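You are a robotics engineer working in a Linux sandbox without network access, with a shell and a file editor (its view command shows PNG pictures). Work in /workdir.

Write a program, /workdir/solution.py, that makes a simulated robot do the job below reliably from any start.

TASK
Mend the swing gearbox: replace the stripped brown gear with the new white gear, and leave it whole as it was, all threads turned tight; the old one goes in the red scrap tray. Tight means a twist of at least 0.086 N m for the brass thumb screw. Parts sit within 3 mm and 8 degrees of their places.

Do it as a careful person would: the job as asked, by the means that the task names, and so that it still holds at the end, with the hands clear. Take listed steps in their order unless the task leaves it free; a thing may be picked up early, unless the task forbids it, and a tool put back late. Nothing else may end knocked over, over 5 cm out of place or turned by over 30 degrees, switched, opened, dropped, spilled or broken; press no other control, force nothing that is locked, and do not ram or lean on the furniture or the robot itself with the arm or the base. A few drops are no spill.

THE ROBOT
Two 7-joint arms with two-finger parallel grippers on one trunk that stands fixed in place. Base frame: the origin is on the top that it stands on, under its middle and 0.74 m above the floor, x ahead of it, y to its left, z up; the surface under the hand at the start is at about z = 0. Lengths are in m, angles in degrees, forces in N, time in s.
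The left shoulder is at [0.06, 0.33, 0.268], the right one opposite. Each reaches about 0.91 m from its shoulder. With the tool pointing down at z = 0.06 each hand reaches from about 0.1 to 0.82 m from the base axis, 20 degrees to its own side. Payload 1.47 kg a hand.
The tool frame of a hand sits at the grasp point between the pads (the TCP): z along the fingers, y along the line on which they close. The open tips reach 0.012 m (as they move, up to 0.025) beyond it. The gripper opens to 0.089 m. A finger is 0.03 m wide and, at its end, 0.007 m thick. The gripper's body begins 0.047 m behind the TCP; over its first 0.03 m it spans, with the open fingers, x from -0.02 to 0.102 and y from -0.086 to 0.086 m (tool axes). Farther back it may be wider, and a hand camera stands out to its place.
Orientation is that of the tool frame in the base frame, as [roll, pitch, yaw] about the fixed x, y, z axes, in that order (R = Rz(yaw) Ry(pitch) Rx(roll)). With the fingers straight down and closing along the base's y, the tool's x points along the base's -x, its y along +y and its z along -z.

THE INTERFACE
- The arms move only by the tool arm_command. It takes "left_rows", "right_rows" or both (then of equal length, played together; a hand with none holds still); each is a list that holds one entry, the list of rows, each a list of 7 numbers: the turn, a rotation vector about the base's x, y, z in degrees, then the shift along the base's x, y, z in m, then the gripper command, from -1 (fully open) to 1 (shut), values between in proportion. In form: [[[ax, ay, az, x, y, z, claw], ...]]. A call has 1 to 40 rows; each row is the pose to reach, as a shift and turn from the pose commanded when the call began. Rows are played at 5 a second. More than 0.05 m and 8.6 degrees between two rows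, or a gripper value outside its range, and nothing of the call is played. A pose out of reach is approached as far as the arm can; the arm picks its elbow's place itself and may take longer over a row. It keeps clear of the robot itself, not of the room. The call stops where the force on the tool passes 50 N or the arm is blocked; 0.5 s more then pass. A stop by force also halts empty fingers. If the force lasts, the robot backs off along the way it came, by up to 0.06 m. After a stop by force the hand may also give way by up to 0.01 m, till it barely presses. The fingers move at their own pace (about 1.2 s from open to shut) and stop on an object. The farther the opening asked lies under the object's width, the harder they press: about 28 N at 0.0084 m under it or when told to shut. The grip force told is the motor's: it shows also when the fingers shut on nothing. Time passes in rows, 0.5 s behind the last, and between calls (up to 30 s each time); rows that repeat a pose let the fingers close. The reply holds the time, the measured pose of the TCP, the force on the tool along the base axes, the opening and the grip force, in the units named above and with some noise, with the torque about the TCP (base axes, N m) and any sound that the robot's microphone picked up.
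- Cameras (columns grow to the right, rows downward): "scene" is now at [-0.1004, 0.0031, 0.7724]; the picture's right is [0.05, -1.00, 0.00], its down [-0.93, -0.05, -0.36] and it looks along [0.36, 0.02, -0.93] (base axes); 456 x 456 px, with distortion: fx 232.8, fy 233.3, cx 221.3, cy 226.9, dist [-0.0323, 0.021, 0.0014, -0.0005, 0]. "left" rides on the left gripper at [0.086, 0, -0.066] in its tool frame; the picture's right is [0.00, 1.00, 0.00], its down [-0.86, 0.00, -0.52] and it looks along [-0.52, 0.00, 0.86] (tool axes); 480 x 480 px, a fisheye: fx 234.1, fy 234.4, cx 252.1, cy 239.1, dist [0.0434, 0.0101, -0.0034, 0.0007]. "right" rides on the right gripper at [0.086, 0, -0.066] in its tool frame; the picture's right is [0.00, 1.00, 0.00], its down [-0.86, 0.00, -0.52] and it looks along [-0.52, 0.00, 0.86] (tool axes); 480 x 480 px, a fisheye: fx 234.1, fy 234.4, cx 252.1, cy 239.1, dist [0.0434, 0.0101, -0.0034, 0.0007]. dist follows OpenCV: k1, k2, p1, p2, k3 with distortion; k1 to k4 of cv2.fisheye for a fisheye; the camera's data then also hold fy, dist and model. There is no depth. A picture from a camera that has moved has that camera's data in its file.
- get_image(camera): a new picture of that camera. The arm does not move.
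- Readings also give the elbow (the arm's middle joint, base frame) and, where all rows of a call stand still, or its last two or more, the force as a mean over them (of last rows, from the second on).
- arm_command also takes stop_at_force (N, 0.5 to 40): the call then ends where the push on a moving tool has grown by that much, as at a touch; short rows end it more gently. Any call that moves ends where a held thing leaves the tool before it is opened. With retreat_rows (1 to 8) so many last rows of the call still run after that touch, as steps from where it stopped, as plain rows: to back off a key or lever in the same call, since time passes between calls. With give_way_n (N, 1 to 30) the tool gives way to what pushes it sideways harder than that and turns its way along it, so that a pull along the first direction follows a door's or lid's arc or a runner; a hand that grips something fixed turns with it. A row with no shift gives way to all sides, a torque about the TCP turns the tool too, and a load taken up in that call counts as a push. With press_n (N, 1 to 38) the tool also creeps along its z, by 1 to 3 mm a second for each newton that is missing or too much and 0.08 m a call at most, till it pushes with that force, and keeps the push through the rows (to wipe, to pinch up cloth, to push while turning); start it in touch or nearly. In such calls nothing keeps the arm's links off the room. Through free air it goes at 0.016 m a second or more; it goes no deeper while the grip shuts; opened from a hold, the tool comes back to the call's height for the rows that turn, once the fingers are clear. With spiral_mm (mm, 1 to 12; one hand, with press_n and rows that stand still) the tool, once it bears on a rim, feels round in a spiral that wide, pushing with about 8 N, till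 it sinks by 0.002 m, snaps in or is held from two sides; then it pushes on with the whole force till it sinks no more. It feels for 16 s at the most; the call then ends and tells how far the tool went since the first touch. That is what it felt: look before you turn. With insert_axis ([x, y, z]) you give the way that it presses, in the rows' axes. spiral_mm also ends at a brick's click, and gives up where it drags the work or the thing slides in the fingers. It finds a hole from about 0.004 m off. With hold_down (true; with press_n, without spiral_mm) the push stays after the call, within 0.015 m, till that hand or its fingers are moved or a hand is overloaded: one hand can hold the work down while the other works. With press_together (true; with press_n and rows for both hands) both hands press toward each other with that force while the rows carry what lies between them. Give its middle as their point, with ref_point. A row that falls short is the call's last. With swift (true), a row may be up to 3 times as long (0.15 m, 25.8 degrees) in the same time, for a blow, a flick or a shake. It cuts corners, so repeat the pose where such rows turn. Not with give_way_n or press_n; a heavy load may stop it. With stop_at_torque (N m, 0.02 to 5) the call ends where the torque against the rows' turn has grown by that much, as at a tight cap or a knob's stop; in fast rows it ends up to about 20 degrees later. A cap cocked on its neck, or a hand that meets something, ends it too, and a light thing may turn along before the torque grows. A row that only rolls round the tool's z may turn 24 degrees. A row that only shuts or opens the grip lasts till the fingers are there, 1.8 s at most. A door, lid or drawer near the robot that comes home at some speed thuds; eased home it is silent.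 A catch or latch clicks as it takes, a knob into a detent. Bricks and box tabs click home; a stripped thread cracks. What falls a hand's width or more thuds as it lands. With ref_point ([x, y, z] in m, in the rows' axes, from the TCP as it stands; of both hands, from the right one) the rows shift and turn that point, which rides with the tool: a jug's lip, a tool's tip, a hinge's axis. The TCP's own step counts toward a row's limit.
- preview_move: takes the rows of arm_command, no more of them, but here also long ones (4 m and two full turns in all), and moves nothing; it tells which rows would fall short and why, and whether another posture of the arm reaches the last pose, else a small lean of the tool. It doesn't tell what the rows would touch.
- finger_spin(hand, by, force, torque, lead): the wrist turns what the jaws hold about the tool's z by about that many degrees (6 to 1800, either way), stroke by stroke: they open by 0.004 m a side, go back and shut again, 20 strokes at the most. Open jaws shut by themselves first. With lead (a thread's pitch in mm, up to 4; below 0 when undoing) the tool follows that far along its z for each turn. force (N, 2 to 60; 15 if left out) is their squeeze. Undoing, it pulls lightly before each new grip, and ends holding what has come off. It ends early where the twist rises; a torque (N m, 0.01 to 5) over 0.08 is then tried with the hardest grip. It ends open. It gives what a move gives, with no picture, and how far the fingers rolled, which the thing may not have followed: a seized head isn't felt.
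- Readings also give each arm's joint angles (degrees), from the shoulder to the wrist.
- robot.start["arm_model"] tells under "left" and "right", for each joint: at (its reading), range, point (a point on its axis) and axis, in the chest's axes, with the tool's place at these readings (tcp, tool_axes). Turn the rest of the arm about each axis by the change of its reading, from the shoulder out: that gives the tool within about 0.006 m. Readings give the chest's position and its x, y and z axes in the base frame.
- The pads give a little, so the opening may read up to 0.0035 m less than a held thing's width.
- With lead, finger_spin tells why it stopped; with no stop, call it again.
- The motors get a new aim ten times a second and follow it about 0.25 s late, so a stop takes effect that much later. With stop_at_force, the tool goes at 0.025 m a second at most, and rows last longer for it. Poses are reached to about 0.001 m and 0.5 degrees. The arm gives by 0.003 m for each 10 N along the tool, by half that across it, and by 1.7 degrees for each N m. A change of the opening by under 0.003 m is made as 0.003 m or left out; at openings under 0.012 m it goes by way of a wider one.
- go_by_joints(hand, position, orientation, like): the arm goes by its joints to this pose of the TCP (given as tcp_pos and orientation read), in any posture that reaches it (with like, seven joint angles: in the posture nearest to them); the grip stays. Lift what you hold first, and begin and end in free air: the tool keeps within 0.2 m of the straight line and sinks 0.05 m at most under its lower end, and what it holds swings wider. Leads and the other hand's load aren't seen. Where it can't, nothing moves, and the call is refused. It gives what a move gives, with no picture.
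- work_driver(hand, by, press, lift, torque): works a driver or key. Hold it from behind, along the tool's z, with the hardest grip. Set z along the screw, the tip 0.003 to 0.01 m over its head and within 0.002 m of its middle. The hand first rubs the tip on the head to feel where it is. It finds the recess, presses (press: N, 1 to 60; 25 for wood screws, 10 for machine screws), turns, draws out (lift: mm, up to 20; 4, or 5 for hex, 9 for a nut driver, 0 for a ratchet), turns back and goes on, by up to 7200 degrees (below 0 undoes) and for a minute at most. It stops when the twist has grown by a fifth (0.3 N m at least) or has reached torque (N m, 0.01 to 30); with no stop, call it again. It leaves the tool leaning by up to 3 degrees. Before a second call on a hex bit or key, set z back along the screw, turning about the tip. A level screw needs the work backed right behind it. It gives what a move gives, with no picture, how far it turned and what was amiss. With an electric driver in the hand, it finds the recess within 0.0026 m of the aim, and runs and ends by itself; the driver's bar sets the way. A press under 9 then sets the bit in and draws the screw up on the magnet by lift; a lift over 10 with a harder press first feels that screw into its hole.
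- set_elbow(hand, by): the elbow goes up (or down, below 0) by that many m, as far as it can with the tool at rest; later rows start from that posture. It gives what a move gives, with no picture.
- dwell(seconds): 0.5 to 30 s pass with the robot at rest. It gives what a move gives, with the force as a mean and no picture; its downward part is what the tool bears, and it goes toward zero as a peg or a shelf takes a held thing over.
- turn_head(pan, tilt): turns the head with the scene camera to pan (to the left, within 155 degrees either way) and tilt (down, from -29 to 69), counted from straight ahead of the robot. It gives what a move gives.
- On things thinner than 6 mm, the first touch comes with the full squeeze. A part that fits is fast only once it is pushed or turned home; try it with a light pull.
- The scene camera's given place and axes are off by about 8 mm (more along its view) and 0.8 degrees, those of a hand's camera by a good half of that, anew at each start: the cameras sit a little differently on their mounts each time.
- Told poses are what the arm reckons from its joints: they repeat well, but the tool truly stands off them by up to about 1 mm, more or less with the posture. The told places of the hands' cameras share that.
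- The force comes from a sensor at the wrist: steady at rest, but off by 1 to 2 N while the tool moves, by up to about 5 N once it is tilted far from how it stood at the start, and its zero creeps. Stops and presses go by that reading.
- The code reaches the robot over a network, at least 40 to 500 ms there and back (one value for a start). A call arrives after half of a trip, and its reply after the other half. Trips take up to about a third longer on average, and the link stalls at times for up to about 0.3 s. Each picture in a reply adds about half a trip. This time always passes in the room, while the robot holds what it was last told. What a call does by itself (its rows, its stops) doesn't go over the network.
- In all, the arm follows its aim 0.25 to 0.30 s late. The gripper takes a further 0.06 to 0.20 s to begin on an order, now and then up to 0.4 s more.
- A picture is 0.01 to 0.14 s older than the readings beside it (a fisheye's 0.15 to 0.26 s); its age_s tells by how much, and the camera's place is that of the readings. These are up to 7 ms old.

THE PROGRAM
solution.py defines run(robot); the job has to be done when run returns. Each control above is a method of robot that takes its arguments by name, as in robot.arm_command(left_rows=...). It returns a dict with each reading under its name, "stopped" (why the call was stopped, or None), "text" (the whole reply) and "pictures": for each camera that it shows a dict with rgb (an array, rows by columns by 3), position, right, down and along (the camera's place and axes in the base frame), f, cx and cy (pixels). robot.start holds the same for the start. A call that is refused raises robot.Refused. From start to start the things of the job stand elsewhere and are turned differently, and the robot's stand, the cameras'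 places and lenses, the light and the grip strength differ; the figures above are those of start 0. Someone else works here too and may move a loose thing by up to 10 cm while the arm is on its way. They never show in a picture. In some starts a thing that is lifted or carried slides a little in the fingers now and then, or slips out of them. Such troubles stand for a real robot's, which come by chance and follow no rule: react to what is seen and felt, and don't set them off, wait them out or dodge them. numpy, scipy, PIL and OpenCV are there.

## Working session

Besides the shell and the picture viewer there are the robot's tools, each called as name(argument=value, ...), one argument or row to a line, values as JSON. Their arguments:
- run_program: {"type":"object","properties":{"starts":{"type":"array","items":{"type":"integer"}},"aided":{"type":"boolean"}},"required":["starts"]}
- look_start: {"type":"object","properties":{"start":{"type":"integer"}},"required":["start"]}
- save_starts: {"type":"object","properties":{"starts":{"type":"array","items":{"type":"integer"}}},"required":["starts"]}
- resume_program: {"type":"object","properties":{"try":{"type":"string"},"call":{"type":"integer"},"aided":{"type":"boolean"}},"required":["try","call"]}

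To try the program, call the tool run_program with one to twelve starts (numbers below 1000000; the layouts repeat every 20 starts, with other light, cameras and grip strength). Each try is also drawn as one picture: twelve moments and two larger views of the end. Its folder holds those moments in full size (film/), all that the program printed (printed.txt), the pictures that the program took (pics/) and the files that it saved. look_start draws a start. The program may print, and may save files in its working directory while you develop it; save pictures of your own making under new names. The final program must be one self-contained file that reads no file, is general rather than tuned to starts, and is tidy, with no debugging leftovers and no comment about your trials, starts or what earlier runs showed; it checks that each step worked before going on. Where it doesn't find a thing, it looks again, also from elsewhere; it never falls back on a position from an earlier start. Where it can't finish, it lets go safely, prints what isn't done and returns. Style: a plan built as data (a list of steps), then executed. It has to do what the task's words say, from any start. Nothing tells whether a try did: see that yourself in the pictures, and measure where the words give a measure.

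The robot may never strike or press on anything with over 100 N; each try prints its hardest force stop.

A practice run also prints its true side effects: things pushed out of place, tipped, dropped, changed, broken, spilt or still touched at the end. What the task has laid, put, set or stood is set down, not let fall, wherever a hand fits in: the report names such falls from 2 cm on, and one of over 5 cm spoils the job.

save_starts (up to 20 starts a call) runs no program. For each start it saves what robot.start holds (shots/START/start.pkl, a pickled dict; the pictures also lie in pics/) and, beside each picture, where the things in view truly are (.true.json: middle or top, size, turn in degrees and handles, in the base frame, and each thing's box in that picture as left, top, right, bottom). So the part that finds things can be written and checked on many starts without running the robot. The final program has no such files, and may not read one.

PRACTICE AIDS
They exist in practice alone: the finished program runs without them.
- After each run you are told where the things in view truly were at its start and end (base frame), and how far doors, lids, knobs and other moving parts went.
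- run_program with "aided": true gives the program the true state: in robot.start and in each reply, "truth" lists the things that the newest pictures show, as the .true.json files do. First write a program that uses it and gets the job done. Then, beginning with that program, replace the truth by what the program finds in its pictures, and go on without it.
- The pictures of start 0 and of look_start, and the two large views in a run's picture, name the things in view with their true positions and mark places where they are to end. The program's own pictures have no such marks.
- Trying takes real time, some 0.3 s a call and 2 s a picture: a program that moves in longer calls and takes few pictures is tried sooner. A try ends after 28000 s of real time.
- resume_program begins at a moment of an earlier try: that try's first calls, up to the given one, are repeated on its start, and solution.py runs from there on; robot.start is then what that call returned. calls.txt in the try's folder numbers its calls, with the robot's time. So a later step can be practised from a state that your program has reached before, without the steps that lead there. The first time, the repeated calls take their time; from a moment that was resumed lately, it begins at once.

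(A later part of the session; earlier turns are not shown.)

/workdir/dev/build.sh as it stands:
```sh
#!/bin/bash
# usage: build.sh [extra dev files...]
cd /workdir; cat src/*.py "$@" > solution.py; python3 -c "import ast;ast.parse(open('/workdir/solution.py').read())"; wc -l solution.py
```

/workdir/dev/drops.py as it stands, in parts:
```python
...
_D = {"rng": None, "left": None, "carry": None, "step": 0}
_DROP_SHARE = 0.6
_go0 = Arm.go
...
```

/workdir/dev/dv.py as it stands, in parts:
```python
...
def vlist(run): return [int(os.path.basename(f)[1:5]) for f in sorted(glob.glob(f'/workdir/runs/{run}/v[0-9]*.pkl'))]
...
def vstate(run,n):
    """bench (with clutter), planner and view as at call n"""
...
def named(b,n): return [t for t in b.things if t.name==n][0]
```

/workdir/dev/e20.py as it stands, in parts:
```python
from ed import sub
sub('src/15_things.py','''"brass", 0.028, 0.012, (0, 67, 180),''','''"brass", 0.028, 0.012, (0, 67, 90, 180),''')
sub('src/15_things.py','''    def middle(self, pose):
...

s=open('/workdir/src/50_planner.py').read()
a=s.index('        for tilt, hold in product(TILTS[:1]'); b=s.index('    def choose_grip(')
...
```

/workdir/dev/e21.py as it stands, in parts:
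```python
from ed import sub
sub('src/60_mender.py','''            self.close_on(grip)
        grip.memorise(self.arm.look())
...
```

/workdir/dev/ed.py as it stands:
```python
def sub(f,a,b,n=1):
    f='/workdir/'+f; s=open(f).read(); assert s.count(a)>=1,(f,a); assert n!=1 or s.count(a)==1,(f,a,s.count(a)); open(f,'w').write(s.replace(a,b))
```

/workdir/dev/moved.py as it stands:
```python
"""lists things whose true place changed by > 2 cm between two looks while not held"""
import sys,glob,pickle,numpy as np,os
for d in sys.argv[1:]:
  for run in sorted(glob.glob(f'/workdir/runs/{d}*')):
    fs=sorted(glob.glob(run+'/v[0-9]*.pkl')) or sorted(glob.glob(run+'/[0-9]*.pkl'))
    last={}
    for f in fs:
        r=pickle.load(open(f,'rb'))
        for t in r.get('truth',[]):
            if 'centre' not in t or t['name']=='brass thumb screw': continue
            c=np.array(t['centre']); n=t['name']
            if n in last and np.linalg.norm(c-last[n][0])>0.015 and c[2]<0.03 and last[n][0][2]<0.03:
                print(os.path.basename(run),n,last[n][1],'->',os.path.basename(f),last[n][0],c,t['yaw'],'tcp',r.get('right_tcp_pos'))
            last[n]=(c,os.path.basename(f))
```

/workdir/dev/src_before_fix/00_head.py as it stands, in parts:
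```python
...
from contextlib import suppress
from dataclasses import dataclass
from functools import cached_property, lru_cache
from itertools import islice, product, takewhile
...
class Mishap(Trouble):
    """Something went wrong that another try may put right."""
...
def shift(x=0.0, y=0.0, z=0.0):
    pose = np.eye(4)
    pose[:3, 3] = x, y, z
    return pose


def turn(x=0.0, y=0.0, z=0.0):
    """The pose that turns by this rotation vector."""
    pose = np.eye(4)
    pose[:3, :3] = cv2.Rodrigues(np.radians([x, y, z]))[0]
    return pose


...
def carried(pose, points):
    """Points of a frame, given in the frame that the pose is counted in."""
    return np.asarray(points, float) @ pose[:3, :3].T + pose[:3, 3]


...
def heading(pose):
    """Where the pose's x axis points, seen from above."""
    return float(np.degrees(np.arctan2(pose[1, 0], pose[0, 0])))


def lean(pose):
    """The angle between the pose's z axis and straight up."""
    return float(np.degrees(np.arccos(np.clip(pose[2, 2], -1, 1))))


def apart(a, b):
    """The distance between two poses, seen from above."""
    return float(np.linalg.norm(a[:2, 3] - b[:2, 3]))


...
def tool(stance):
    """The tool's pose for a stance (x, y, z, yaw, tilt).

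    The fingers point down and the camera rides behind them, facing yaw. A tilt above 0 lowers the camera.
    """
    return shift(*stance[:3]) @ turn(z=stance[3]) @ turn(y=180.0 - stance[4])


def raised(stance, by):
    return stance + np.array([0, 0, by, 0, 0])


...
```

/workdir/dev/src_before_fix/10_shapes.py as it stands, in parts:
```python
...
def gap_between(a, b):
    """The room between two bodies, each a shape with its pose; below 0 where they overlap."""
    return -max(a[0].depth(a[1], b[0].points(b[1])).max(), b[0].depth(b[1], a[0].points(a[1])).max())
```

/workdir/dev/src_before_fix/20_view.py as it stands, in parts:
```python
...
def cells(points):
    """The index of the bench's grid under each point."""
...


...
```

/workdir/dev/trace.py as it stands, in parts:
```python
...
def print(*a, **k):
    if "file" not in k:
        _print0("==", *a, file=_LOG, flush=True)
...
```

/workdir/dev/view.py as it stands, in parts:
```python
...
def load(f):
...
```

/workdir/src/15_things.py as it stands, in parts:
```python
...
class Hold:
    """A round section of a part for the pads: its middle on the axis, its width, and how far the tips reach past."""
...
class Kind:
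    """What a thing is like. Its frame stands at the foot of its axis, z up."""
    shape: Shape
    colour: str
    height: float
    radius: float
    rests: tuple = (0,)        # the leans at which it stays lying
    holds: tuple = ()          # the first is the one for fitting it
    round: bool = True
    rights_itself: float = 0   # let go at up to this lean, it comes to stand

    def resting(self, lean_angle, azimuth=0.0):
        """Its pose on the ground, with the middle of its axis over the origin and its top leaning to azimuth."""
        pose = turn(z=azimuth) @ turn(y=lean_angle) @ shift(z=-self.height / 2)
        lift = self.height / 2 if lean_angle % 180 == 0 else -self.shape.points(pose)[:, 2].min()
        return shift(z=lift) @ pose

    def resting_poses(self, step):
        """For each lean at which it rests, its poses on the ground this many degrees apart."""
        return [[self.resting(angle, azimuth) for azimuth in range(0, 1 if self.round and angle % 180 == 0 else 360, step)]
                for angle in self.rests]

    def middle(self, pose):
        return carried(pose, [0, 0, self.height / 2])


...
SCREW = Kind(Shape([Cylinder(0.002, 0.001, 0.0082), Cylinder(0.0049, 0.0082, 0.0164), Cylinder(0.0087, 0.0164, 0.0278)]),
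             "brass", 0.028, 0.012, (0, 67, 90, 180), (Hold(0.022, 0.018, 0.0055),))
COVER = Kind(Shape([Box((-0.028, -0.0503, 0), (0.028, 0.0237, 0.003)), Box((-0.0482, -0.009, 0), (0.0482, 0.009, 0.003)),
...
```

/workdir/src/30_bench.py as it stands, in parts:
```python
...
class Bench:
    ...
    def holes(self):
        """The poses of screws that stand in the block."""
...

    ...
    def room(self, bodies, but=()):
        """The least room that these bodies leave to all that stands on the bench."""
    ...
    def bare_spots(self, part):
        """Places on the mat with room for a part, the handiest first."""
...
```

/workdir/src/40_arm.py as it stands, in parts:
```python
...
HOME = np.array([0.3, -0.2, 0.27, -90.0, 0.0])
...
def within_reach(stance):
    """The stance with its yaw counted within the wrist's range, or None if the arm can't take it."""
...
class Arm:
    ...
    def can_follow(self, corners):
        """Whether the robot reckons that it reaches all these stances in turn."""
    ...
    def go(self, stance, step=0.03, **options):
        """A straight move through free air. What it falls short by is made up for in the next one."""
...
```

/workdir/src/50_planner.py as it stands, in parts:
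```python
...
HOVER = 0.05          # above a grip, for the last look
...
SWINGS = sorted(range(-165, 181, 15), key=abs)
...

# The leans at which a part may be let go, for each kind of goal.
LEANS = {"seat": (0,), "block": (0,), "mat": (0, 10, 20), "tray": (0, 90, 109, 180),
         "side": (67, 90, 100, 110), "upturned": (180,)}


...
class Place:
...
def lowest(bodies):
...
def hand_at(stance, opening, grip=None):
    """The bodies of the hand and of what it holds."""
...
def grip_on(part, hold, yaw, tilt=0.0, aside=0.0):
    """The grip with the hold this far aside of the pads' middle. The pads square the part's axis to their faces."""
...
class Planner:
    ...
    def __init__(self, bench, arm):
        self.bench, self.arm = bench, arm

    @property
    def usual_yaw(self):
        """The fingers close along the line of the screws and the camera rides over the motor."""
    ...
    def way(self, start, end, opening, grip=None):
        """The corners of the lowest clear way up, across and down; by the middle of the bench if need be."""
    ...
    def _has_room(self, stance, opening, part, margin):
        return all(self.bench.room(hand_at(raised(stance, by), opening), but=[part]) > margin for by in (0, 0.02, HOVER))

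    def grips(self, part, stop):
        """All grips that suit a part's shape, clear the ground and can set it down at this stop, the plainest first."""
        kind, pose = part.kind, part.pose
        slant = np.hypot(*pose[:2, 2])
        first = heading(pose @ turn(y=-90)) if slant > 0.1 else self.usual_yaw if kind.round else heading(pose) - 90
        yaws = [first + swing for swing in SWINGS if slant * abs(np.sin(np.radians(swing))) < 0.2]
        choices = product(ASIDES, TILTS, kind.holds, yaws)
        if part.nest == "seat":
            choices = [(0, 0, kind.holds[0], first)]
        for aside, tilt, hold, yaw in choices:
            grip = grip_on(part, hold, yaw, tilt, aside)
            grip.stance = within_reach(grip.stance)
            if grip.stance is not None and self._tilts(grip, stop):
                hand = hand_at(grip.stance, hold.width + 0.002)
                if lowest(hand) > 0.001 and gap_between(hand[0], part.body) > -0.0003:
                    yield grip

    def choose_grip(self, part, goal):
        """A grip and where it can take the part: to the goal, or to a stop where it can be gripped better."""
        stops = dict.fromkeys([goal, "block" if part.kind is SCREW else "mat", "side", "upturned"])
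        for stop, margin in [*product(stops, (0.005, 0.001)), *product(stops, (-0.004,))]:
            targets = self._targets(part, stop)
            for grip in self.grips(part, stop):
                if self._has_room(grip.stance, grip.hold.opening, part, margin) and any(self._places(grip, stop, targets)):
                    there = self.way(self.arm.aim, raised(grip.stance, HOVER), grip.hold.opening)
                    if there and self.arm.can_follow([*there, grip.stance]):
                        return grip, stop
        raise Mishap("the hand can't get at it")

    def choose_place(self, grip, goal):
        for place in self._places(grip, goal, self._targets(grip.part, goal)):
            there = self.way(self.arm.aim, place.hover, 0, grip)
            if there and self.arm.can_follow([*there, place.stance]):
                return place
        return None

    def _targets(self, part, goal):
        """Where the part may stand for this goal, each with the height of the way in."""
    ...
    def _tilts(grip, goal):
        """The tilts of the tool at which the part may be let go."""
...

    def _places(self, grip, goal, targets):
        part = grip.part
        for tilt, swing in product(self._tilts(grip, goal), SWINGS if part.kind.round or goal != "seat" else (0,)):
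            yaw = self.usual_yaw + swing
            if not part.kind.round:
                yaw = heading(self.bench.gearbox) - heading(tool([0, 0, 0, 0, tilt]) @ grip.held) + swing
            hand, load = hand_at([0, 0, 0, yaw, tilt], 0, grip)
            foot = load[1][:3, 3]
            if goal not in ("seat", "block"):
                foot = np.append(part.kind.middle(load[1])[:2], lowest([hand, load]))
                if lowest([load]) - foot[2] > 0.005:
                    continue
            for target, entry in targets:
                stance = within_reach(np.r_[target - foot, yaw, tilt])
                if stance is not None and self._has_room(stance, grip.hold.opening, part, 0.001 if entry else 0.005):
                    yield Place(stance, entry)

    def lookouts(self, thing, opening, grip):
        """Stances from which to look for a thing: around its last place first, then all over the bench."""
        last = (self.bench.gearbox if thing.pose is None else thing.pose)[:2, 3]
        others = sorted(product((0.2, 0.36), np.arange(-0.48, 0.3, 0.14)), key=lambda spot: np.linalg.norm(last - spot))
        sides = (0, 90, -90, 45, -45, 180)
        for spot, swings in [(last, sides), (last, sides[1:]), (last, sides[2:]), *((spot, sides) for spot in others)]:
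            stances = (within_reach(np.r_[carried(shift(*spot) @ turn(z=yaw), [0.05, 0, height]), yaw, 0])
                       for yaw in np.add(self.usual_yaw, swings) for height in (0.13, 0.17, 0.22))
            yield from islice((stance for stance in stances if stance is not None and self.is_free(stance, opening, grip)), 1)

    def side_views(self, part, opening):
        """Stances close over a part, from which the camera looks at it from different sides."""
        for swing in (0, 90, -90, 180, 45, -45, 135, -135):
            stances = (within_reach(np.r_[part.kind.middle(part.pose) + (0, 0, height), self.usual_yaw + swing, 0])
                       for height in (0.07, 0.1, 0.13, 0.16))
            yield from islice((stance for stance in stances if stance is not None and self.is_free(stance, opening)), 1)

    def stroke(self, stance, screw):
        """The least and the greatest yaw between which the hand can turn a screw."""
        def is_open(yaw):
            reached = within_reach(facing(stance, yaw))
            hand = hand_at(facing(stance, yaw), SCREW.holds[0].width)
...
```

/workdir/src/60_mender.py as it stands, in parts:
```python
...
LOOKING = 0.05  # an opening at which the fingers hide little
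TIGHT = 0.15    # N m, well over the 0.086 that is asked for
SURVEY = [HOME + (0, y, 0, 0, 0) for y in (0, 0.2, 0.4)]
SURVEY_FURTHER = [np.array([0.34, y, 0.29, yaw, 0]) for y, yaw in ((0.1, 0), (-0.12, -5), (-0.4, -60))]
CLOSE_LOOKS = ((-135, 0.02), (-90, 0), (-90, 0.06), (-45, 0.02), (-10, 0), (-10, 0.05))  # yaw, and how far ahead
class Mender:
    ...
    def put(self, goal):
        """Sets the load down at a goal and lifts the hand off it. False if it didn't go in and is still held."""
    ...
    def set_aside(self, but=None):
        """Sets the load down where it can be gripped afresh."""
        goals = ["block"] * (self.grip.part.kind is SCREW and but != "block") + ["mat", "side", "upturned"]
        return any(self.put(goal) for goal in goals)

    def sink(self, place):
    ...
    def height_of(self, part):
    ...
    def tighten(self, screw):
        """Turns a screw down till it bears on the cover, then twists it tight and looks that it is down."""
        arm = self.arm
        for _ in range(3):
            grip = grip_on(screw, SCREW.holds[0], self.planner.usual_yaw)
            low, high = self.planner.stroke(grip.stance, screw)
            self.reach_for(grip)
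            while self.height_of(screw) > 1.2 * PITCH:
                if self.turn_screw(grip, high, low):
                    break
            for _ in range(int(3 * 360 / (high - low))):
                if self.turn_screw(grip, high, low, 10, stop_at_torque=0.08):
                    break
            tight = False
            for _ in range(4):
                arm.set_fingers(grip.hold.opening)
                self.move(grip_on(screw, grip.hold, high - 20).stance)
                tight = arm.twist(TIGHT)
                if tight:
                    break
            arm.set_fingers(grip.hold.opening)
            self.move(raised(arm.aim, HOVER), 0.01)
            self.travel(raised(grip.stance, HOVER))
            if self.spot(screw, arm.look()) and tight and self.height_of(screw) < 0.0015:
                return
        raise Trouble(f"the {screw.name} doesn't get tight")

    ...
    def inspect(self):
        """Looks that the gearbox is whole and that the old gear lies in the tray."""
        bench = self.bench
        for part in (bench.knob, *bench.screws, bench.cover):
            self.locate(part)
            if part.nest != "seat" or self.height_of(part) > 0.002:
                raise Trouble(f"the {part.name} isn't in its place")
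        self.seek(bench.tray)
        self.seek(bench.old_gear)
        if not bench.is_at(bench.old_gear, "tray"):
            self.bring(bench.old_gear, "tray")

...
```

```bash
cd /workdir; python3 dev/moved.py 017 | grep -v " 0.02[45]\] \[" ; sed -n '/^   \[250\]/,/^   \[275\]/p' runs/017_start12/trace.txt | cut -c1-200; echo; sed -n "/Done: start the near/,/Done: tighten the near/p" runs/017_start13/trace.txt | cut -c1-300 | grep -v "arm_command n[0-9]*  p"
```

```text
017_start12 cream gearbox cover v0250.pkl -> v0254.pkl [0.101 0.104 0.009] [0.091 0.166 0.009] -92.0 tcp [0.0853, 0.1009, 0.0802]
017_start12 cream gearbox cover v0254.pkl -> v0257.pkl [0.091 0.166 0.009] [0.088 0.185 0.009] -93.0 tcp [0.1016, 0.1198, 0.0805]
   [250] look
  find white gear seat merit 1.96 at [323.2, -20.0, 56.0] lean 0 heading 0.5 ERR [0.2, -0.0, 0.0] true yaw 156.0 tilt 0
== Done: fit the white gear.
== FALSIFIED take cover [-17.0, -17.0]
  choose_grip (0.0s) ('cover', [85.3, 100.7, 30.0], [-103.1, 0.0], 0.0235, 'seat')
   [252] t430.1 arm_command n11  p[85.1, 100.5, 147.5] o[-179.9, 0.4, 76.4] F[0.6, 0.3, -0.1] Tz0.01 w0.0328 
   [253] t431.4 arm_command n3  p[85.3, 100.9, 80.2] o[180.0, 0.0, 76.7] F[0.2, 0.2, 0.1] Tz0.02 w0.0328 
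   [254] look
  find cover loose merit 1.86 at [101.9, 119.9, 0.0] lean 0 heading 0.1 ERR [11.0, -59.4, -0.5] true yaw -92.0 tilt 0
  choose_grip (0.0s) ('cover', [101.9, 119.9, 30.0], [-89.9, 0.0], 0.0235, 'seat')
   [256] t433.1 arm_command n2  p[101.6, 119.8, 80.5] o[180.0, 0.0, 90.4] F[0.3, 0.0, 0.0] Tz0.01 w0.0328 
   [257] look
  find cover loose merit 1.83 at [88.2, 197.9, 0.0] lean 0 heading -2.2 ERR [-0.3, -0.4, -0.5] true yaw -93.0 tilt 0
   [258] preview FAILS [[0.102, 0.12, 0.08, -89.879, 0.0], [0.088, 0.198, 0.08, -92.211, 0.0], [0.088, 0.198, 0.08, -92.211, 0.0], [0.088, 0.198, 0.03, -92.211, 0.0]]
   [259] preview FAILS [[0.102, 0.12, 0.08, -89.879, 0.0], [0.088, 0.198, 0.08, -107.211, 0.0], [0.088, 0.198, 0.08, -107.211, 0.0], [0.088, 0.198, 0.03, -107.211, 0.0]]
   [260] preview FAILS [[0.102, 0.12, 0.08, -89.879, 0.0], [0.088, 0.198, 0.08, -77.211, 0.0], [0.088, 0.198, 0.08, -77.211, 0.0], [0.088, 0.198, 0.03, -77.211, 0.0]]
  choose_grip (0.1s) ('cover', [88.2, 197.9, 30.0], [-122.2, 0.0], 0.0235, 'seat')
   [262] t436.1 arm_command n5  p[88.7, 197.7, 79.6] o[179.6, 0.2, 57.7] F[0.4, 0.1, -0.2] Tz0.02 w0.0328 
   [263] look
  find cover loose merit 1.77 at [88.1, 198.5, 0.0] lean 0 heading -2.3 ERR [-0.4, 0.2, -0.5] true yaw -93.0 tilt 0
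   [264] preview FAILS [[0.088, 0.198, 0.08, -122.211, 0.0], [0.088, 0.199, 0.08, -92.264, 0.0], [0.088, 0.199, 0.08, -92.264, 0.0], [0.088, 0.199, 0.03, -92.264, 0.0]]
   [265] preview FAILS [[0.088, 0.198, 0.08, -122.211, 0.0], [0.088, 0.199, 0.08, -107.264, 0.0], [0.088, 0.199, 0.08, -107.264, 0.0], [0.088, 0.199, 0.03, -107.264, 0.0]]
   [266] preview FAILS [[0.088, 0.198, 0.08, -122.211, 0.0], [0.088, 0.199, 0.08, -77.264, 0.0], [0.088, 0.199, 0.08, -77.264, 0.0], [0.088, 0.199, 0.03, -77.264, 0.0]]
  choose_grip (0.1s) ('cover', [88.1, 198.5, 30.0], [-122.3, 0.0], 0.0235, 'seat')
   [268] t438.2 arm_command n1  p[88.0, 197.9, 80.1] o[179.9, -0.3, 57.9] F[0.5, 0.0, 0.0] Tz0.0 w0.0328 
   [269] t441.4 arm_command n13 {'stop_at_force': 4} p[88.2, 198.8, 30.1] o[-179.7, 0.0, 57.5] F[0.2, 0.2, -0.1] Tz0.0 w0.0328 
   [270] t443.1 arm_command n2  p[88.2, 199.0, 30.2] o[-179.7, -0.1, 57.5] F[0.2, 0.1, -0.1] Tz0.0 w0.023 
   [271] look
  memorise (0.0s) ('cover', [-0.5, 0.0, 30.2], 'seems', [-0.5, -0.8], -2.4, 'ERR [1.0, -0.3, -0.3] true yaw -92.0 tilt 0')
  choose_place (0.1s) ('seat', ([323.4, -19.7, 102.2], [-119.7, 0.0]))
   [273] t447.7 arm_command n18  p[88.5, 198.8, 166.5] o[-180.0, -0.1, 57.7] F[0.2, 0.2, -0.3] Tz0.0 w0.023 
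   [274] t451.2 arm_command n13  p[322.9, -19.7, 165.9] o[179.9, 0.0, 60.4] F[-0.1, 0.2, 0.0] Tz0.0 w0.023 
   [275] t452.2 arm_command n2  p[323.9, -19.7, 151.3] o[179.9, 0.0, 60.3] F[0.3, 0.2, -0.1] Tz0.01 w0.023 

== Done: start the near screw's thread.
  stroke (0.1s) (np.float64(-135.53724347167002), np.float64(19.46275652832999))
   [375] t623.4 arm_command n13 {'stop_at_force': 4} p[283.2, -18.8, 112.7] o[179.8, 0.2, 89.5] F[0.0, 0.2, -0.1] Tz0.01 w0.0276 
   [399] t695.3 arm_command n16 {'stop_at_torque': 0.08} p[282.9, -19.8, 110.2] o[179.9, 0.3, 51.6] F[0.9, 0.6, -0.5] Tz0.02 w0.0179 stopped in row 16 (right hand): the torque grew by the amount asked; the commanded pose is now the measured one
   [402] t714.8 finger_spin n0 {'hand': 'right', 'by': 90, 'force': 60, 'torque': 0.15, 'lead': 0.8} p[283.1, -19.9, 108.2] o[-179.9, -0.1, 167.1] F[0.5, 0.0, -0.1] Tz0.01 w0.0276 fingers rolled: 1.0; strokes: 2; stopped: the twist at the wrist rose to the torque asked for
   [407] look
  find near screw seat merit 2.28 at [283.2, -19.3, 68.9] lean 0 heading -0.5 ERR [0.2, 0.7, 1.9] true yaw -45.0 tilt 0
  stroke (0.1s) (np.float64(-135.53724347167002), np.float64(19.46275652832999))
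   [409] t726.2 arm_command n13 {'stop_at_force': 4} p[283.6, -19.7, 110.8] o[-180.0, 0.2, 89.4] F[0.3, 0.2, 0.0] Tz0.01 w0.0276 
   [421] t752.6 arm_command n16 {'stop_at_torque': 0.08} p[283.5, -19.7, 109.5] o[-180.0, 0.2, -160.5] F[1.3, -0.5, 0.0] Tz-0.09 w0.0177 stopped in row 2 (right hand): the torque grew by the amount asked; the commanded pose is now the measured one
   [424] t768.2 finger_spin n0 {'hand': 'right', 'by': 90, 'force': 60, 'torque': 0.15, 'lead': 0.8} p[282.9, -19.9, 109.1] o[-180.0, -0.1, 176.3] F[0.4, 0.0, -0.1] Tz0.01 w0.0268 fingers rolled: 1.0; strokes: 2; stopped: the twist at the wrist rose to the torque asked for
   [429] look
  find near screw seat merit 2.29 at [283.6, -19.5, 68.1] lean 0 heading -0.5 ERR [0.6, 0.5, 1.1] true yaw -58.0 tilt 0
== Done: tighten the near screw.
```

```bash
cd /workdir; grep -hE "find (near screw|far screw|knob|cover) seat" runs/01[3-7]*/trace.txt | awk '{for(i=1;i<=NF;i++) if($i=="ERR"){gsub(/[\]\[,]/,"",$(i+3)); print $2, $(i+3)}}' | python3 -c "
import sys,collections,numpy as np
d=collections.defaultdict(list)
for l in sys.stdin:
    a,b=l.split(); d[a].append(float(b))
for k,v in d.items(): print(k,len(v),np.percentile(v,[0,1,5,50,95,99,100]))
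"; cd dev; cat > e22.py <<'EOF'
from ed import sub
sub('src/00_head.py','from dataclasses import dataclass\n','from dataclasses import dataclass, replace\n')
sub('src/00_head.py','''def apart(a, b):''','''def azimuth_of(pose):
    """Where the pose's z axis leans to, seen from above."""
    return heading(pose @ turn(y=-90))


def apart(a, b):''')
sub('src/50_planner.py','''# The leans at which a part may be let go, for each kind of goal.
LEANS = {"seat": (0,), "block": (0,), "mat": (0, 10, 20), "tray": (0, 90, 109, 180),
         "side": (67, 90, 100, 110), "upturned": (180,)}
''','''# The leans at which a part may be let go, for each kind of goal. The last two are stops for a new grip.
LEANS = {"seat": (0,), "block": (0,), "mat": (0, 10, 20), "tray": (0, 90, 109, 180),
         "side": (67, 90, 100, 110), "anyhow": (67, 90, 100, 110, 180)}
''')
sub('src/50_planner.py','''        self.bench, self.arm = bench, arm

''','''        self.bench, self.arm = bench, arm
        self._can_right = lru_cache(maxsize=None)(self._can_right)

''')
sub('src/50_planner.py','''first = heading(pose @ turn(y=-90)) if slant''','''first = azimuth_of(pose) if slant''')
sub('src/50_planner.py','''        stops = dict.fromkeys([goal, "block" if part.kind is SCREW else "mat", "side", "upturned"])
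''','''        self._can_right.cache_clear()
        stops = dict.fromkeys([goal, part.kind.stand, "side", "mat", "anyhow"])
''')
sub('src/50_planner.py','''                stance = within_reach(np.r_[target - foot, yaw, tilt])
                if stance is not None and self._has_room(stance, grip.hold.opening, part, 0.001 if entry else 0.005):
                    yield Place(stance, entry)
''','''                stance = within_reach(np.r_[target - foot, yaw, tilt])
                if stance is None or goal == "side" and not self._helps(part, tuple(target), load[1]):
                    continue
                if self._has_room(stance, grip.hold.opening, part, 0.001 if entry else 0.005):
                    yield Place(stance, entry)

    def _helps(self, part, spot, pose):
        """Whether a part laid down here, turned like this pose, can be stood up with the next grip, even if it rolls."""
        rest = min(part.kind.rests, key=lambda angle: abs(angle - lean(pose)))
        return all(self._can_right(part, spot, rest, 15 * (round(azimuth_of(pose) / 15) + roll)) for roll in (0, -1, 1))

    def _can_right(self, part, spot, rest, azimuth):
        lying, stop = replace(part, pose=shift(*spot) @ part.kind.resting(rest, azimuth), nest="loose"), part.kind.stand
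        targets = self._targets(part, stop)
        return any(self._has_room(grip.stance, grip.hold.opening, part, 0.005) and any(self._places(grip, stop, targets))
                   for grip in self.grips(lying, stop))
''')
sub('src/15_things.py','''    rights_itself: float = 0   # let go at up to this lean, it comes to stand
''','''    rights_itself: float = 0   # let go at up to this lean, it comes to stand
    stand: str = "mat"         # where it stands safely
''')
sub('src/15_things.py','''(Hold(0.022, 0.018, 0.0055),))''','''(Hold(0.022, 0.018, 0.0055),), stand="block")''')
sub('src/60_mender.py','''        goals = ["block"] * (self.grip.part.kind is SCREW and but != "block") + ["mat", "side", "upturned"]
        return any(self.put(goal) for goal in goals)
''','''        goals = (self.grip.part.kind.stand, "side", "mat", "anyhow")
        return any(self.put(goal) for goal in goals if goal != but or goal == "mat")
''')
EOF
python3 e22.py; cat > u9.py <<'EOF'
from dv import *
import time,sys
from multiprocessing import Pool
def job(a):
    run,name,goal,rest,seed=a
    rng=np.random.default_rng(seed)
    ns=vlist(run); b,p,v,r=vstate(run,ns[14]); g=named(b,name)
    if name=='white gear' or goal=='seat':
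        b.old_gear.pose=b.tray.pose@shift(z=0.004); b.old_gear.nest='loose'
    while True:
        pose=shift(*(b.gearbox[:2,3]+rng.uniform([-.2,-.3],[.15,.2])))@g.kind.resting(rest,rng.uniform(0,360))
        if b.room([(g.kind.shape,pose)],but=[g])>0.003 and b.clutter[cells(pose[:3,3])]==0: break
    g.pose,g.nest=pose,'fallen'; out=[]; t=time.process_time()
    for _ in range(5):
        p.arm.aim=HOME.copy()
        try: grip,stop=p.choose_grip(g,goal)
        except Trouble: out.append('NOGRIP'); break
        p.arm.aim=grip.stance; g.nest='hand'; place=p.choose_place(grip,stop)
        if place is None: out.append('NOPLACE:'+stop); break
        at=tool(place.stance)@grip.held; out.append(f'{stop}({grip.stance[4]:.0f}>{place.stance[4]:.0f})')
        if stop==goal: out.append('OK'); break
        if stop=='block': g.pose,g.nest=at,'block'; continue
        L=0 if stop=='mat' else min(g.kind.rests,key=lambda x:abs(x-lean(at)))
        g.pose,g.nest=shift(*g.kind.middle(at)[:2])@g.kind.resting(L,azimuth_of(at)+rng.uniform(-12,12)),'fallen'
    return f"{run} {name} rest {rest} rel {((pose[:2,3]-b.gearbox[:2,3])*1000).round()} {' '.join(out)} {time.process_time()-t:.0f}s"
if __name__=='__main__':
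    runs=['017_start5','017_start9','016_start6','016_start17','016_start12']
    jobs=[(run,n,goal,rest,i*100+j) for j,(n,goal,rests) in enumerate((('near screw','block',(67,90,180)),('white gear','seat',(90,109,180)),('knob','mat',(90,180)))) for rest in rests for i,run in enumerate(runs)]
    with Pool(4) as P:
        for l in P.imap(job,jobs): print(l,flush=True)
EOF
nproc; OMP_NUM_THREADS=1 timeout 560 python3 u9.py
```

```text
knob 82 [-1.4   -1.157 -1.     0.     0.195  0.595  1.   ]
near 109 [-1.7 -1.1  0.   0.   1.1  1.6  1.9]
far 106 [-1.2   -1.195 -0.4    0.     0.675  1.2    1.3  ]
cover 107 [-1.6   -0.5   -0.5   -0.5   -0.5    0.628  0.8  ]
2
017_start5 near screw rest 67 rel [  10. -168.] side(0>0) block(-45>22) OK 9s
017_start9 near screw rest 67 rel [-174.  194.] side(0>0) block(-45>22) OK 8s
016_start6 near screw rest 67 rel [-126.   -9.] block(-45>22) OK 1s
016_start17 near screw rest 67 rel [-118.   88.] side(0>0) block(-45>22) OK 4s
016_start12 near screw rest 67 rel [ -74. -144.] side(-8>-8) block(-45>22) OK 20s
017_start5 near screw rest 90 rel [   9. -169.] side(0>-23) block(-45>22) OK 13s
017_start9 near screw rest 90 rel [-173.  195.] side(0>23) block(-45>22) OK 8s
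016_start6 near screw rest 90 rel [-124.   -9.] side(0>-23) block(-45>22) OK 12s
016_start17 near screw rest 90 rel [-119.   89.] side(0>23) block(-45>22) OK 7s
016_start12 near screw rest 90 rel [ -74. -145.] side(-8>-31) block(-45>22) OK 16s
017_start5 near screw rest 180 rel [  23. -165.] anyhow(0>0) anyhow(0>0) anyhow(0>0) anyhow(0>0) anyhow(0>0) 10s
017_start9 near screw rest 180 rel [92. -2.] anyhow(0>0) anyhow(0>0) anyhow(0>0) anyhow(0>0) anyhow(0>0) 10s
016_start6 near screw rest 180 rel [-138.  -13.] anyhow(0>0) anyhow(0>0) anyhow(0>0) anyhow(0>0) anyhow(0>0) 10s
016_start17 near screw rest 180 rel [  -5. -150.] anyhow(0>0) anyhow(0>0) anyhow(0>0) anyhow(0>0) anyhow(0>0) 11s
016_start12 near screw rest 180 rel [ -66. -133.] anyhow(0>0) anyhow(0>0) anyhow(0>0) anyhow(0>0) anyhow(0>0) 10s
```

```bash
cd /workdir/dev; pkill -f u9.py; cat > e23.py <<'EOF'
from ed import sub
sub('src/50_planner.py','''# The leans at which a part may be let go, for each kind of goal. The last two are stops for a new grip.
LEANS = {"seat": (0,), "block": (0,), "mat": (0, 10, 20), "tray": (0, 90, 109, 180),
         "side": (67, 90, 100, 110), "anyhow": (67, 90, 100, 110, 180)}
''','''# The leans at which a part may be let go, for each kind of goal. A part that can't be stood up at once is
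# laid on its side for a new grip: "handy" so that the next grip can stand it up, "side" any way round.
LEANS = {"seat": (0,), "block": (0,), "mat": (0, 10, 20), "tray": (0, 90, 109, 180),
         "handy": (67, 90, 100, 110, 120), "side": (67, 90, 100, 110, 120), "upturned": (180,)}
''')
sub('src/50_planner.py','''        self._can_right = lru_cache(maxsize=None)(self._can_right)
''','''        self._righting_grips = lru_cache(maxsize=None)(self._righting_grips)
        self._can_right = lru_cache(maxsize=None)(self._can_right)
''')
s=open('/workdir/src/50_planner.py').read()
a=s.index('        for aside, tilt, hold, yaw in choices:'); b=s.index('    def choose_place(')
s=s[:a]+'''        for aside, tilt, hold, yaw in choices:
            grip = grip_on(part, hold, yaw, tilt, aside)
            if self._tilts(grip, stop):
                hand = hand_at(grip.stance, hold.width + 0.002)
                if lowest(hand) > 0.001 and gap_between(hand[0], part.body) > -0.0003:
                    yield grip

    def choose_grip(self, part, goal):
        """A grip and where it can take the part: to the goal, or to a stop where it can be gripped better."""
        self._righting_grips.cache_clear()
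        self._can_right.cache_clear()
        stops = dict.fromkeys([goal, part.kind.stand, "handy", "mat", "side"])
        for stop, margin in [*product(stops, (0.005, 0.001)), *product(stops, (-0.004,))]:
            targets = self._targets(part, stop)
            for grip in self.grips(part, stop):
                grip.stance = within_reach(grip.stance)
                if self._has_room(grip.stance, grip.hold.opening, part, margin) and any(self._places(grip, stop, targets)):
                    there = self.way(self.arm.aim, raised(grip.stance, HOVER), grip.hold.opening)
                    if there and self.arm.can_follow([*there, grip.stance]):
                        return grip, stop
        raise Mishap("the hand can't get at it")

'''+s[b:]
a=s.index('    def _places('); b=s.index('    def lookouts(')
s=s[:a]+'''    def _places(self, grip, goal, targets):
        """All places among the targets where the hand has room to let its load go."""
        part = grip.part
        for tilt in self._tilts(grip, goal):
            hand, load = hand_at([0, 0, 0, 0, tilt], 0, grip)
            foot = load[1][:3, 3]
            if goal not in ("seat", "block"):
                foot = np.append(part.kind.middle(load[1])[:2], lowest([hand, load]))
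                if lowest([load]) - foot[2] > 0.005:
                    continue
            first = self.usual_yaw if part.kind.round else heading(self.bench.gearbox) - heading(load[1])
            yaws = np.add(first, SWINGS if part.kind.round or goal != "seat" else [0])
            for yaw, (target, entry) in product(yaws, targets):
                if goal != "handy" or self._is_handy(part, tuple(target), turn(z=yaw) @ load[1]):
                    stance = within_reach(np.r_[target - carried(turn(z=yaw), foot), yaw, tilt])
                    if self._has_room(stance, grip.hold.opening, part, 0.001 if entry else 0.005):
                        yield Place(stance, entry)

    def _is_handy(self, part, spot, pose):
        """Whether a part laid down here, turned like this pose, can be stood up with the next grip, even if it rolls."""
        rest = min(part.kind.rests, key=lambda angle: abs(angle - lean(pose)))
        return all(self._can_right(part, spot, rest, 15 * (round(azimuth_of(pose) / 15) + roll)) for roll in (0, -1, 1))

    def _can_right(self, part, spot, rest, azimuth):
        for grip in self._righting_grips(part, rest):
            position = carried(shift(*spot) @ turn(z=azimuth), grip.stance[:3])
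            stance = within_reach(np.r_[position, grip.stance[3] + azimuth, grip.stance[4]])
            if self._has_room(stance, grip.hold.opening, part, 0.005):
                return True
        return False

    def _righting_grips(self, part, rest):
        """Some grips that can stand up a part which lies over the origin at this lean."""
        lying, stop = replace(part, pose=part.kind.resting(rest), nest="loose"), part.kind.stand
        targets = self._targets(part, stop)
        return list(islice((grip for grip in self.grips(lying, stop) if any(self._places(grip, stop, targets))), 6))

'''+s[b:]
open('/workdir/src/50_planner.py','w').write(s)
sub('src/50_planner.py','''        return all(self.bench.room(hand_at(raised(stance, by), opening), but=[part]) > margin for by in (0, 0.02, HOVER))
''','''        return stance is not None and all(self.bench.room(hand_at(raised(stance, by), opening), but=[part]) > margin
                                          for by in (0, 0.02, HOVER))
''')
sub('src/60_mender.py','''(self.grip.part.kind.stand, "side", "mat", "anyhow")''','''(self.grip.part.kind.stand, "mat", "side", "upturned")''')
EOF
python3 e23.py; sed -i 's/Pool(4)/Pool(2)/' u9.py; OMP_NUM_THREADS=1 timeout 570 python3 u9.py
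```

```text
017_start5 near screw rest 67 rel [  10. -168.] handy(0>0) block(-45>22) OK 3s
017_start9 near screw rest 67 rel [-174.  194.] handy(0>0) block(-45>22) OK 2s
016_start6 near screw rest 67 rel [-126.   -9.] block(-45>22) OK 1s
016_start17 near screw rest 67 rel [-118.   88.] handy(0>0) block(-45>22) OK 2s
016_start12 near screw rest 67 rel [ -74. -144.] handy(-8>-8) block(-45>22) OK 3s
017_start5 near screw rest 90 rel [   9. -169.] handy(0>-23) block(-45>22) OK 2s
017_start9 near screw rest 90 rel [-173.  195.] handy(0>23) block(-45>22) OK 2s
016_start6 near screw rest 90 rel [-124.   -9.] handy(0>-23) block(-45>22) OK 4s
016_start17 near screw rest 90 rel [-119.   89.] handy(0>23) block(-45>22) OK 2s
016_start12 near screw rest 90 rel [ -74. -145.] handy(-8>-31) block(-45>22) OK 2s
017_start5 near screw rest 180 rel [  23. -165.] NOGRIP 3s
017_start9 near screw rest 180 rel [92. -2.] NOGRIP 4s
016_start6 near screw rest 180 rel [-138.  -13.] NOGRIP 4s
016_start17 near screw rest 180 rel [  -5. -150.] NOGRIP 4s
016_start12 near screw rest 180 rel [ -66. -133.] NOGRIP 5s
017_start5 white gear rest 90 rel [-29. 165.] mat(15>-55) mat(0>0) mat(0>0) mat(0>0) mat(0>0) 375s
017_start9 white gear rest 90 rel [ 127. -108.] mat(25>-45) mat(0>0) mat(0>0) mat(0>0) mat(0>0) 409s
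```

```bash
cd /workdir/dev; pkill -f u9.py; cat > e24.py <<'EOF'
from ed import sub
sub('src/15_things.py','''"brass", 0.028, 0.012, (0, 67, 90, 180), (Hold(0.022, 0.018, 0.0055),), stand="block")''','''"brass", 0.028, 0.012, (0, 67, 90, 180), (Hold(0.022, 0.018, 0.0055), Hold(0.019, 0.018, 0.003)), stand="block")''')
sub('src/50_planner.py','''        stops = dict.fromkeys([goal, part.kind.stand, "handy", "mat", "side"])
''','''        stops = dict.fromkeys([goal, part.kind.stand, *(["handy", "mat", "side"] if lean(part.pose) > 45 else ["mat"])])
''')
EOF
python3 e24.py; python3 - <<'EOF'
s=open('u9.py').read()
s=s.replace("""        b.old_gear.pose=b.tray.pose@shift(z=0.004); b.old_gear.nest='loose'
""","""        b.old_gear.pose=b.tray.pose@shift(z=0.004); b.old_gear.nest='loose'
        for sc,h in zip(b.screws,b.holes()): sc.pose,sc.nest=h,'block'
        for q in (b.knob,b.cover): q.pose,q.nest=shift(*b.bare_spots(q)[0]),'loose'
""").replace("(67,90,180)","(180,)")
open('u9.py','w').write(s)
EOF
OMP_NUM_THREADS=1 timeout 570 python3 u9.py
```

```text
017_start5 near screw rest 180 rel [  23. -165.] side(8>-52) handy(-15>-38) block(-45>22) OK 17s
017_start9 near screw rest 180 rel [92. -2.] side(8>-52) handy(0>23) block(-45>22) OK 14s
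016_start6 near screw rest 180 rel [-138.  -13.] side(8>-52) handy(0>23) block(-45>22) OK 15s
016_start17 near screw rest 180 rel [  -5. -150.] side(8>-52) handy(0>23) block(-45>22) OK 17s
016_start12 near screw rest 180 rel [ -66. -133.] side(8>-52) handy(0>-23) block(-45>22) OK 23s
017_start5 white gear rest 90 rel [-29. 165.] mat(15>-55) seat(0>0) OK 3s
017_start9 white gear rest 90 rel [ 127. -108.] mat(25>-45) seat(0>0) OK 0s
016_start6 white gear rest 90 rel [-157.  -20.] mat(15>-55) seat(0>0) OK 0s
016_start17 white gear rest 90 rel [ -52. -210.] handy(0>23) mat(25>-45) seat(0>0) OK 1s
016_start12 white gear rest 90 rel [  31. -112.] handy(-35>-58) mat(25>-45) seat(0>0) OK 2s
017_start5 white gear rest 109 rel [-28. 166.] NOGRIP 3s
017_start9 white gear rest 109 rel [ 128. -108.] handy(0>19) mat(25>-45) seat(0>0) OK 1s
016_start6 white gear rest 109 rel [-156.  -21.] handy(0>-42) mat(-45>25) seat(0>0) OK 2s
016_start17 white gear rest 109 rel [ -53. -210.] handy(0>19) mat(25>-45) seat(0>0) OK 1s
016_start12 white gear rest 109 rel [  31. -112.] handy(-35>-54) mat(25>-45) seat(0>0) OK 2s
017_start5 white gear rest 180 rel [-21. 175.] handy(25>-35) handy(0>19) mat(-45>25) seat(0>0) OK 5s
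017_start9 white gear rest 180 rel [ 130. -120.] handy(25>-35) mat(-58>31) seat(0>0) OK 4s
016_start6 white gear rest 180 rel [-147.  -29.] handy(25>-35) mat(-58>31) seat(0>0) OK 4s
016_start17 white gear rest 180 rel [ -60. -200.] handy(32>-58) mat(15>-55) seat(0>0) OK 5s
016_start12 white gear rest 180 rel [  43. -108.] handy(15>-45) mat(-58>31) seat(0>0) OK 3s
017_start5 knob rest 90 rel [-112. -142.] mat(-45>25) OK 0s
017_start9 knob rest 90 rel [-148.    2.] mat(-45>25) OK 0s
016_start6 knob rest 90 rel [-83. -69.] mat(-45>25) OK 0s
016_start17 knob rest 90 rel [  -6. -214.] mat(-45>25) OK 1s
016_start12 knob rest 90 rel [-108.  124.] handy(0>-23) mat(-45>25) OK 1s
017_start5 knob rest 180 rel [-108. -151.] handy(8>-52) mat(-45>25) OK 4s
017_start9 knob rest 180 rel [-144.   -7.] handy(32>-28) mat(-45>25) OK 7s
016_start6 knob rest 180 rel [-79. -78.] side(8>-52) handy(0>0) mat(-45>25) OK 23s
016_start17 knob rest 180 rel [  -5. -204.] handy(25>-35) mat(-45>25) OK 3s
016_start12 knob rest 180 rel [-107.  134.] handy(8>-52) handy(0>23) mat(-45>25) OK 3s
```

```bash
cd /workdir/dev; cat > e25.py <<'EOF'
from ed import sub
sub('src/60_mender.py','''TIGHT = 0.15    # N m, well over the 0.086 that is asked for
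''','''TIGHT = 0.15    # N m, well over the 0.086 that is asked for
SEATED = 0.003  # how far above its seat the camera may show a part that is home
''')
sub('src/60_mender.py','self.height_of(screw) < 0.0015:','self.height_of(screw) < SEATED:')
sub('src/60_mender.py','self.height_of(part) > 0.002:','self.height_of(part) > SEATED:')
EOF
python3 e25.py; sed -i 's/_DROP_SHARE = 0.6/_DROP_SHARE = 0.35/' drops.py; cd ..; dev/build.sh dev/trace.py dev/drops.py
```

```text
1833 solution.py
```

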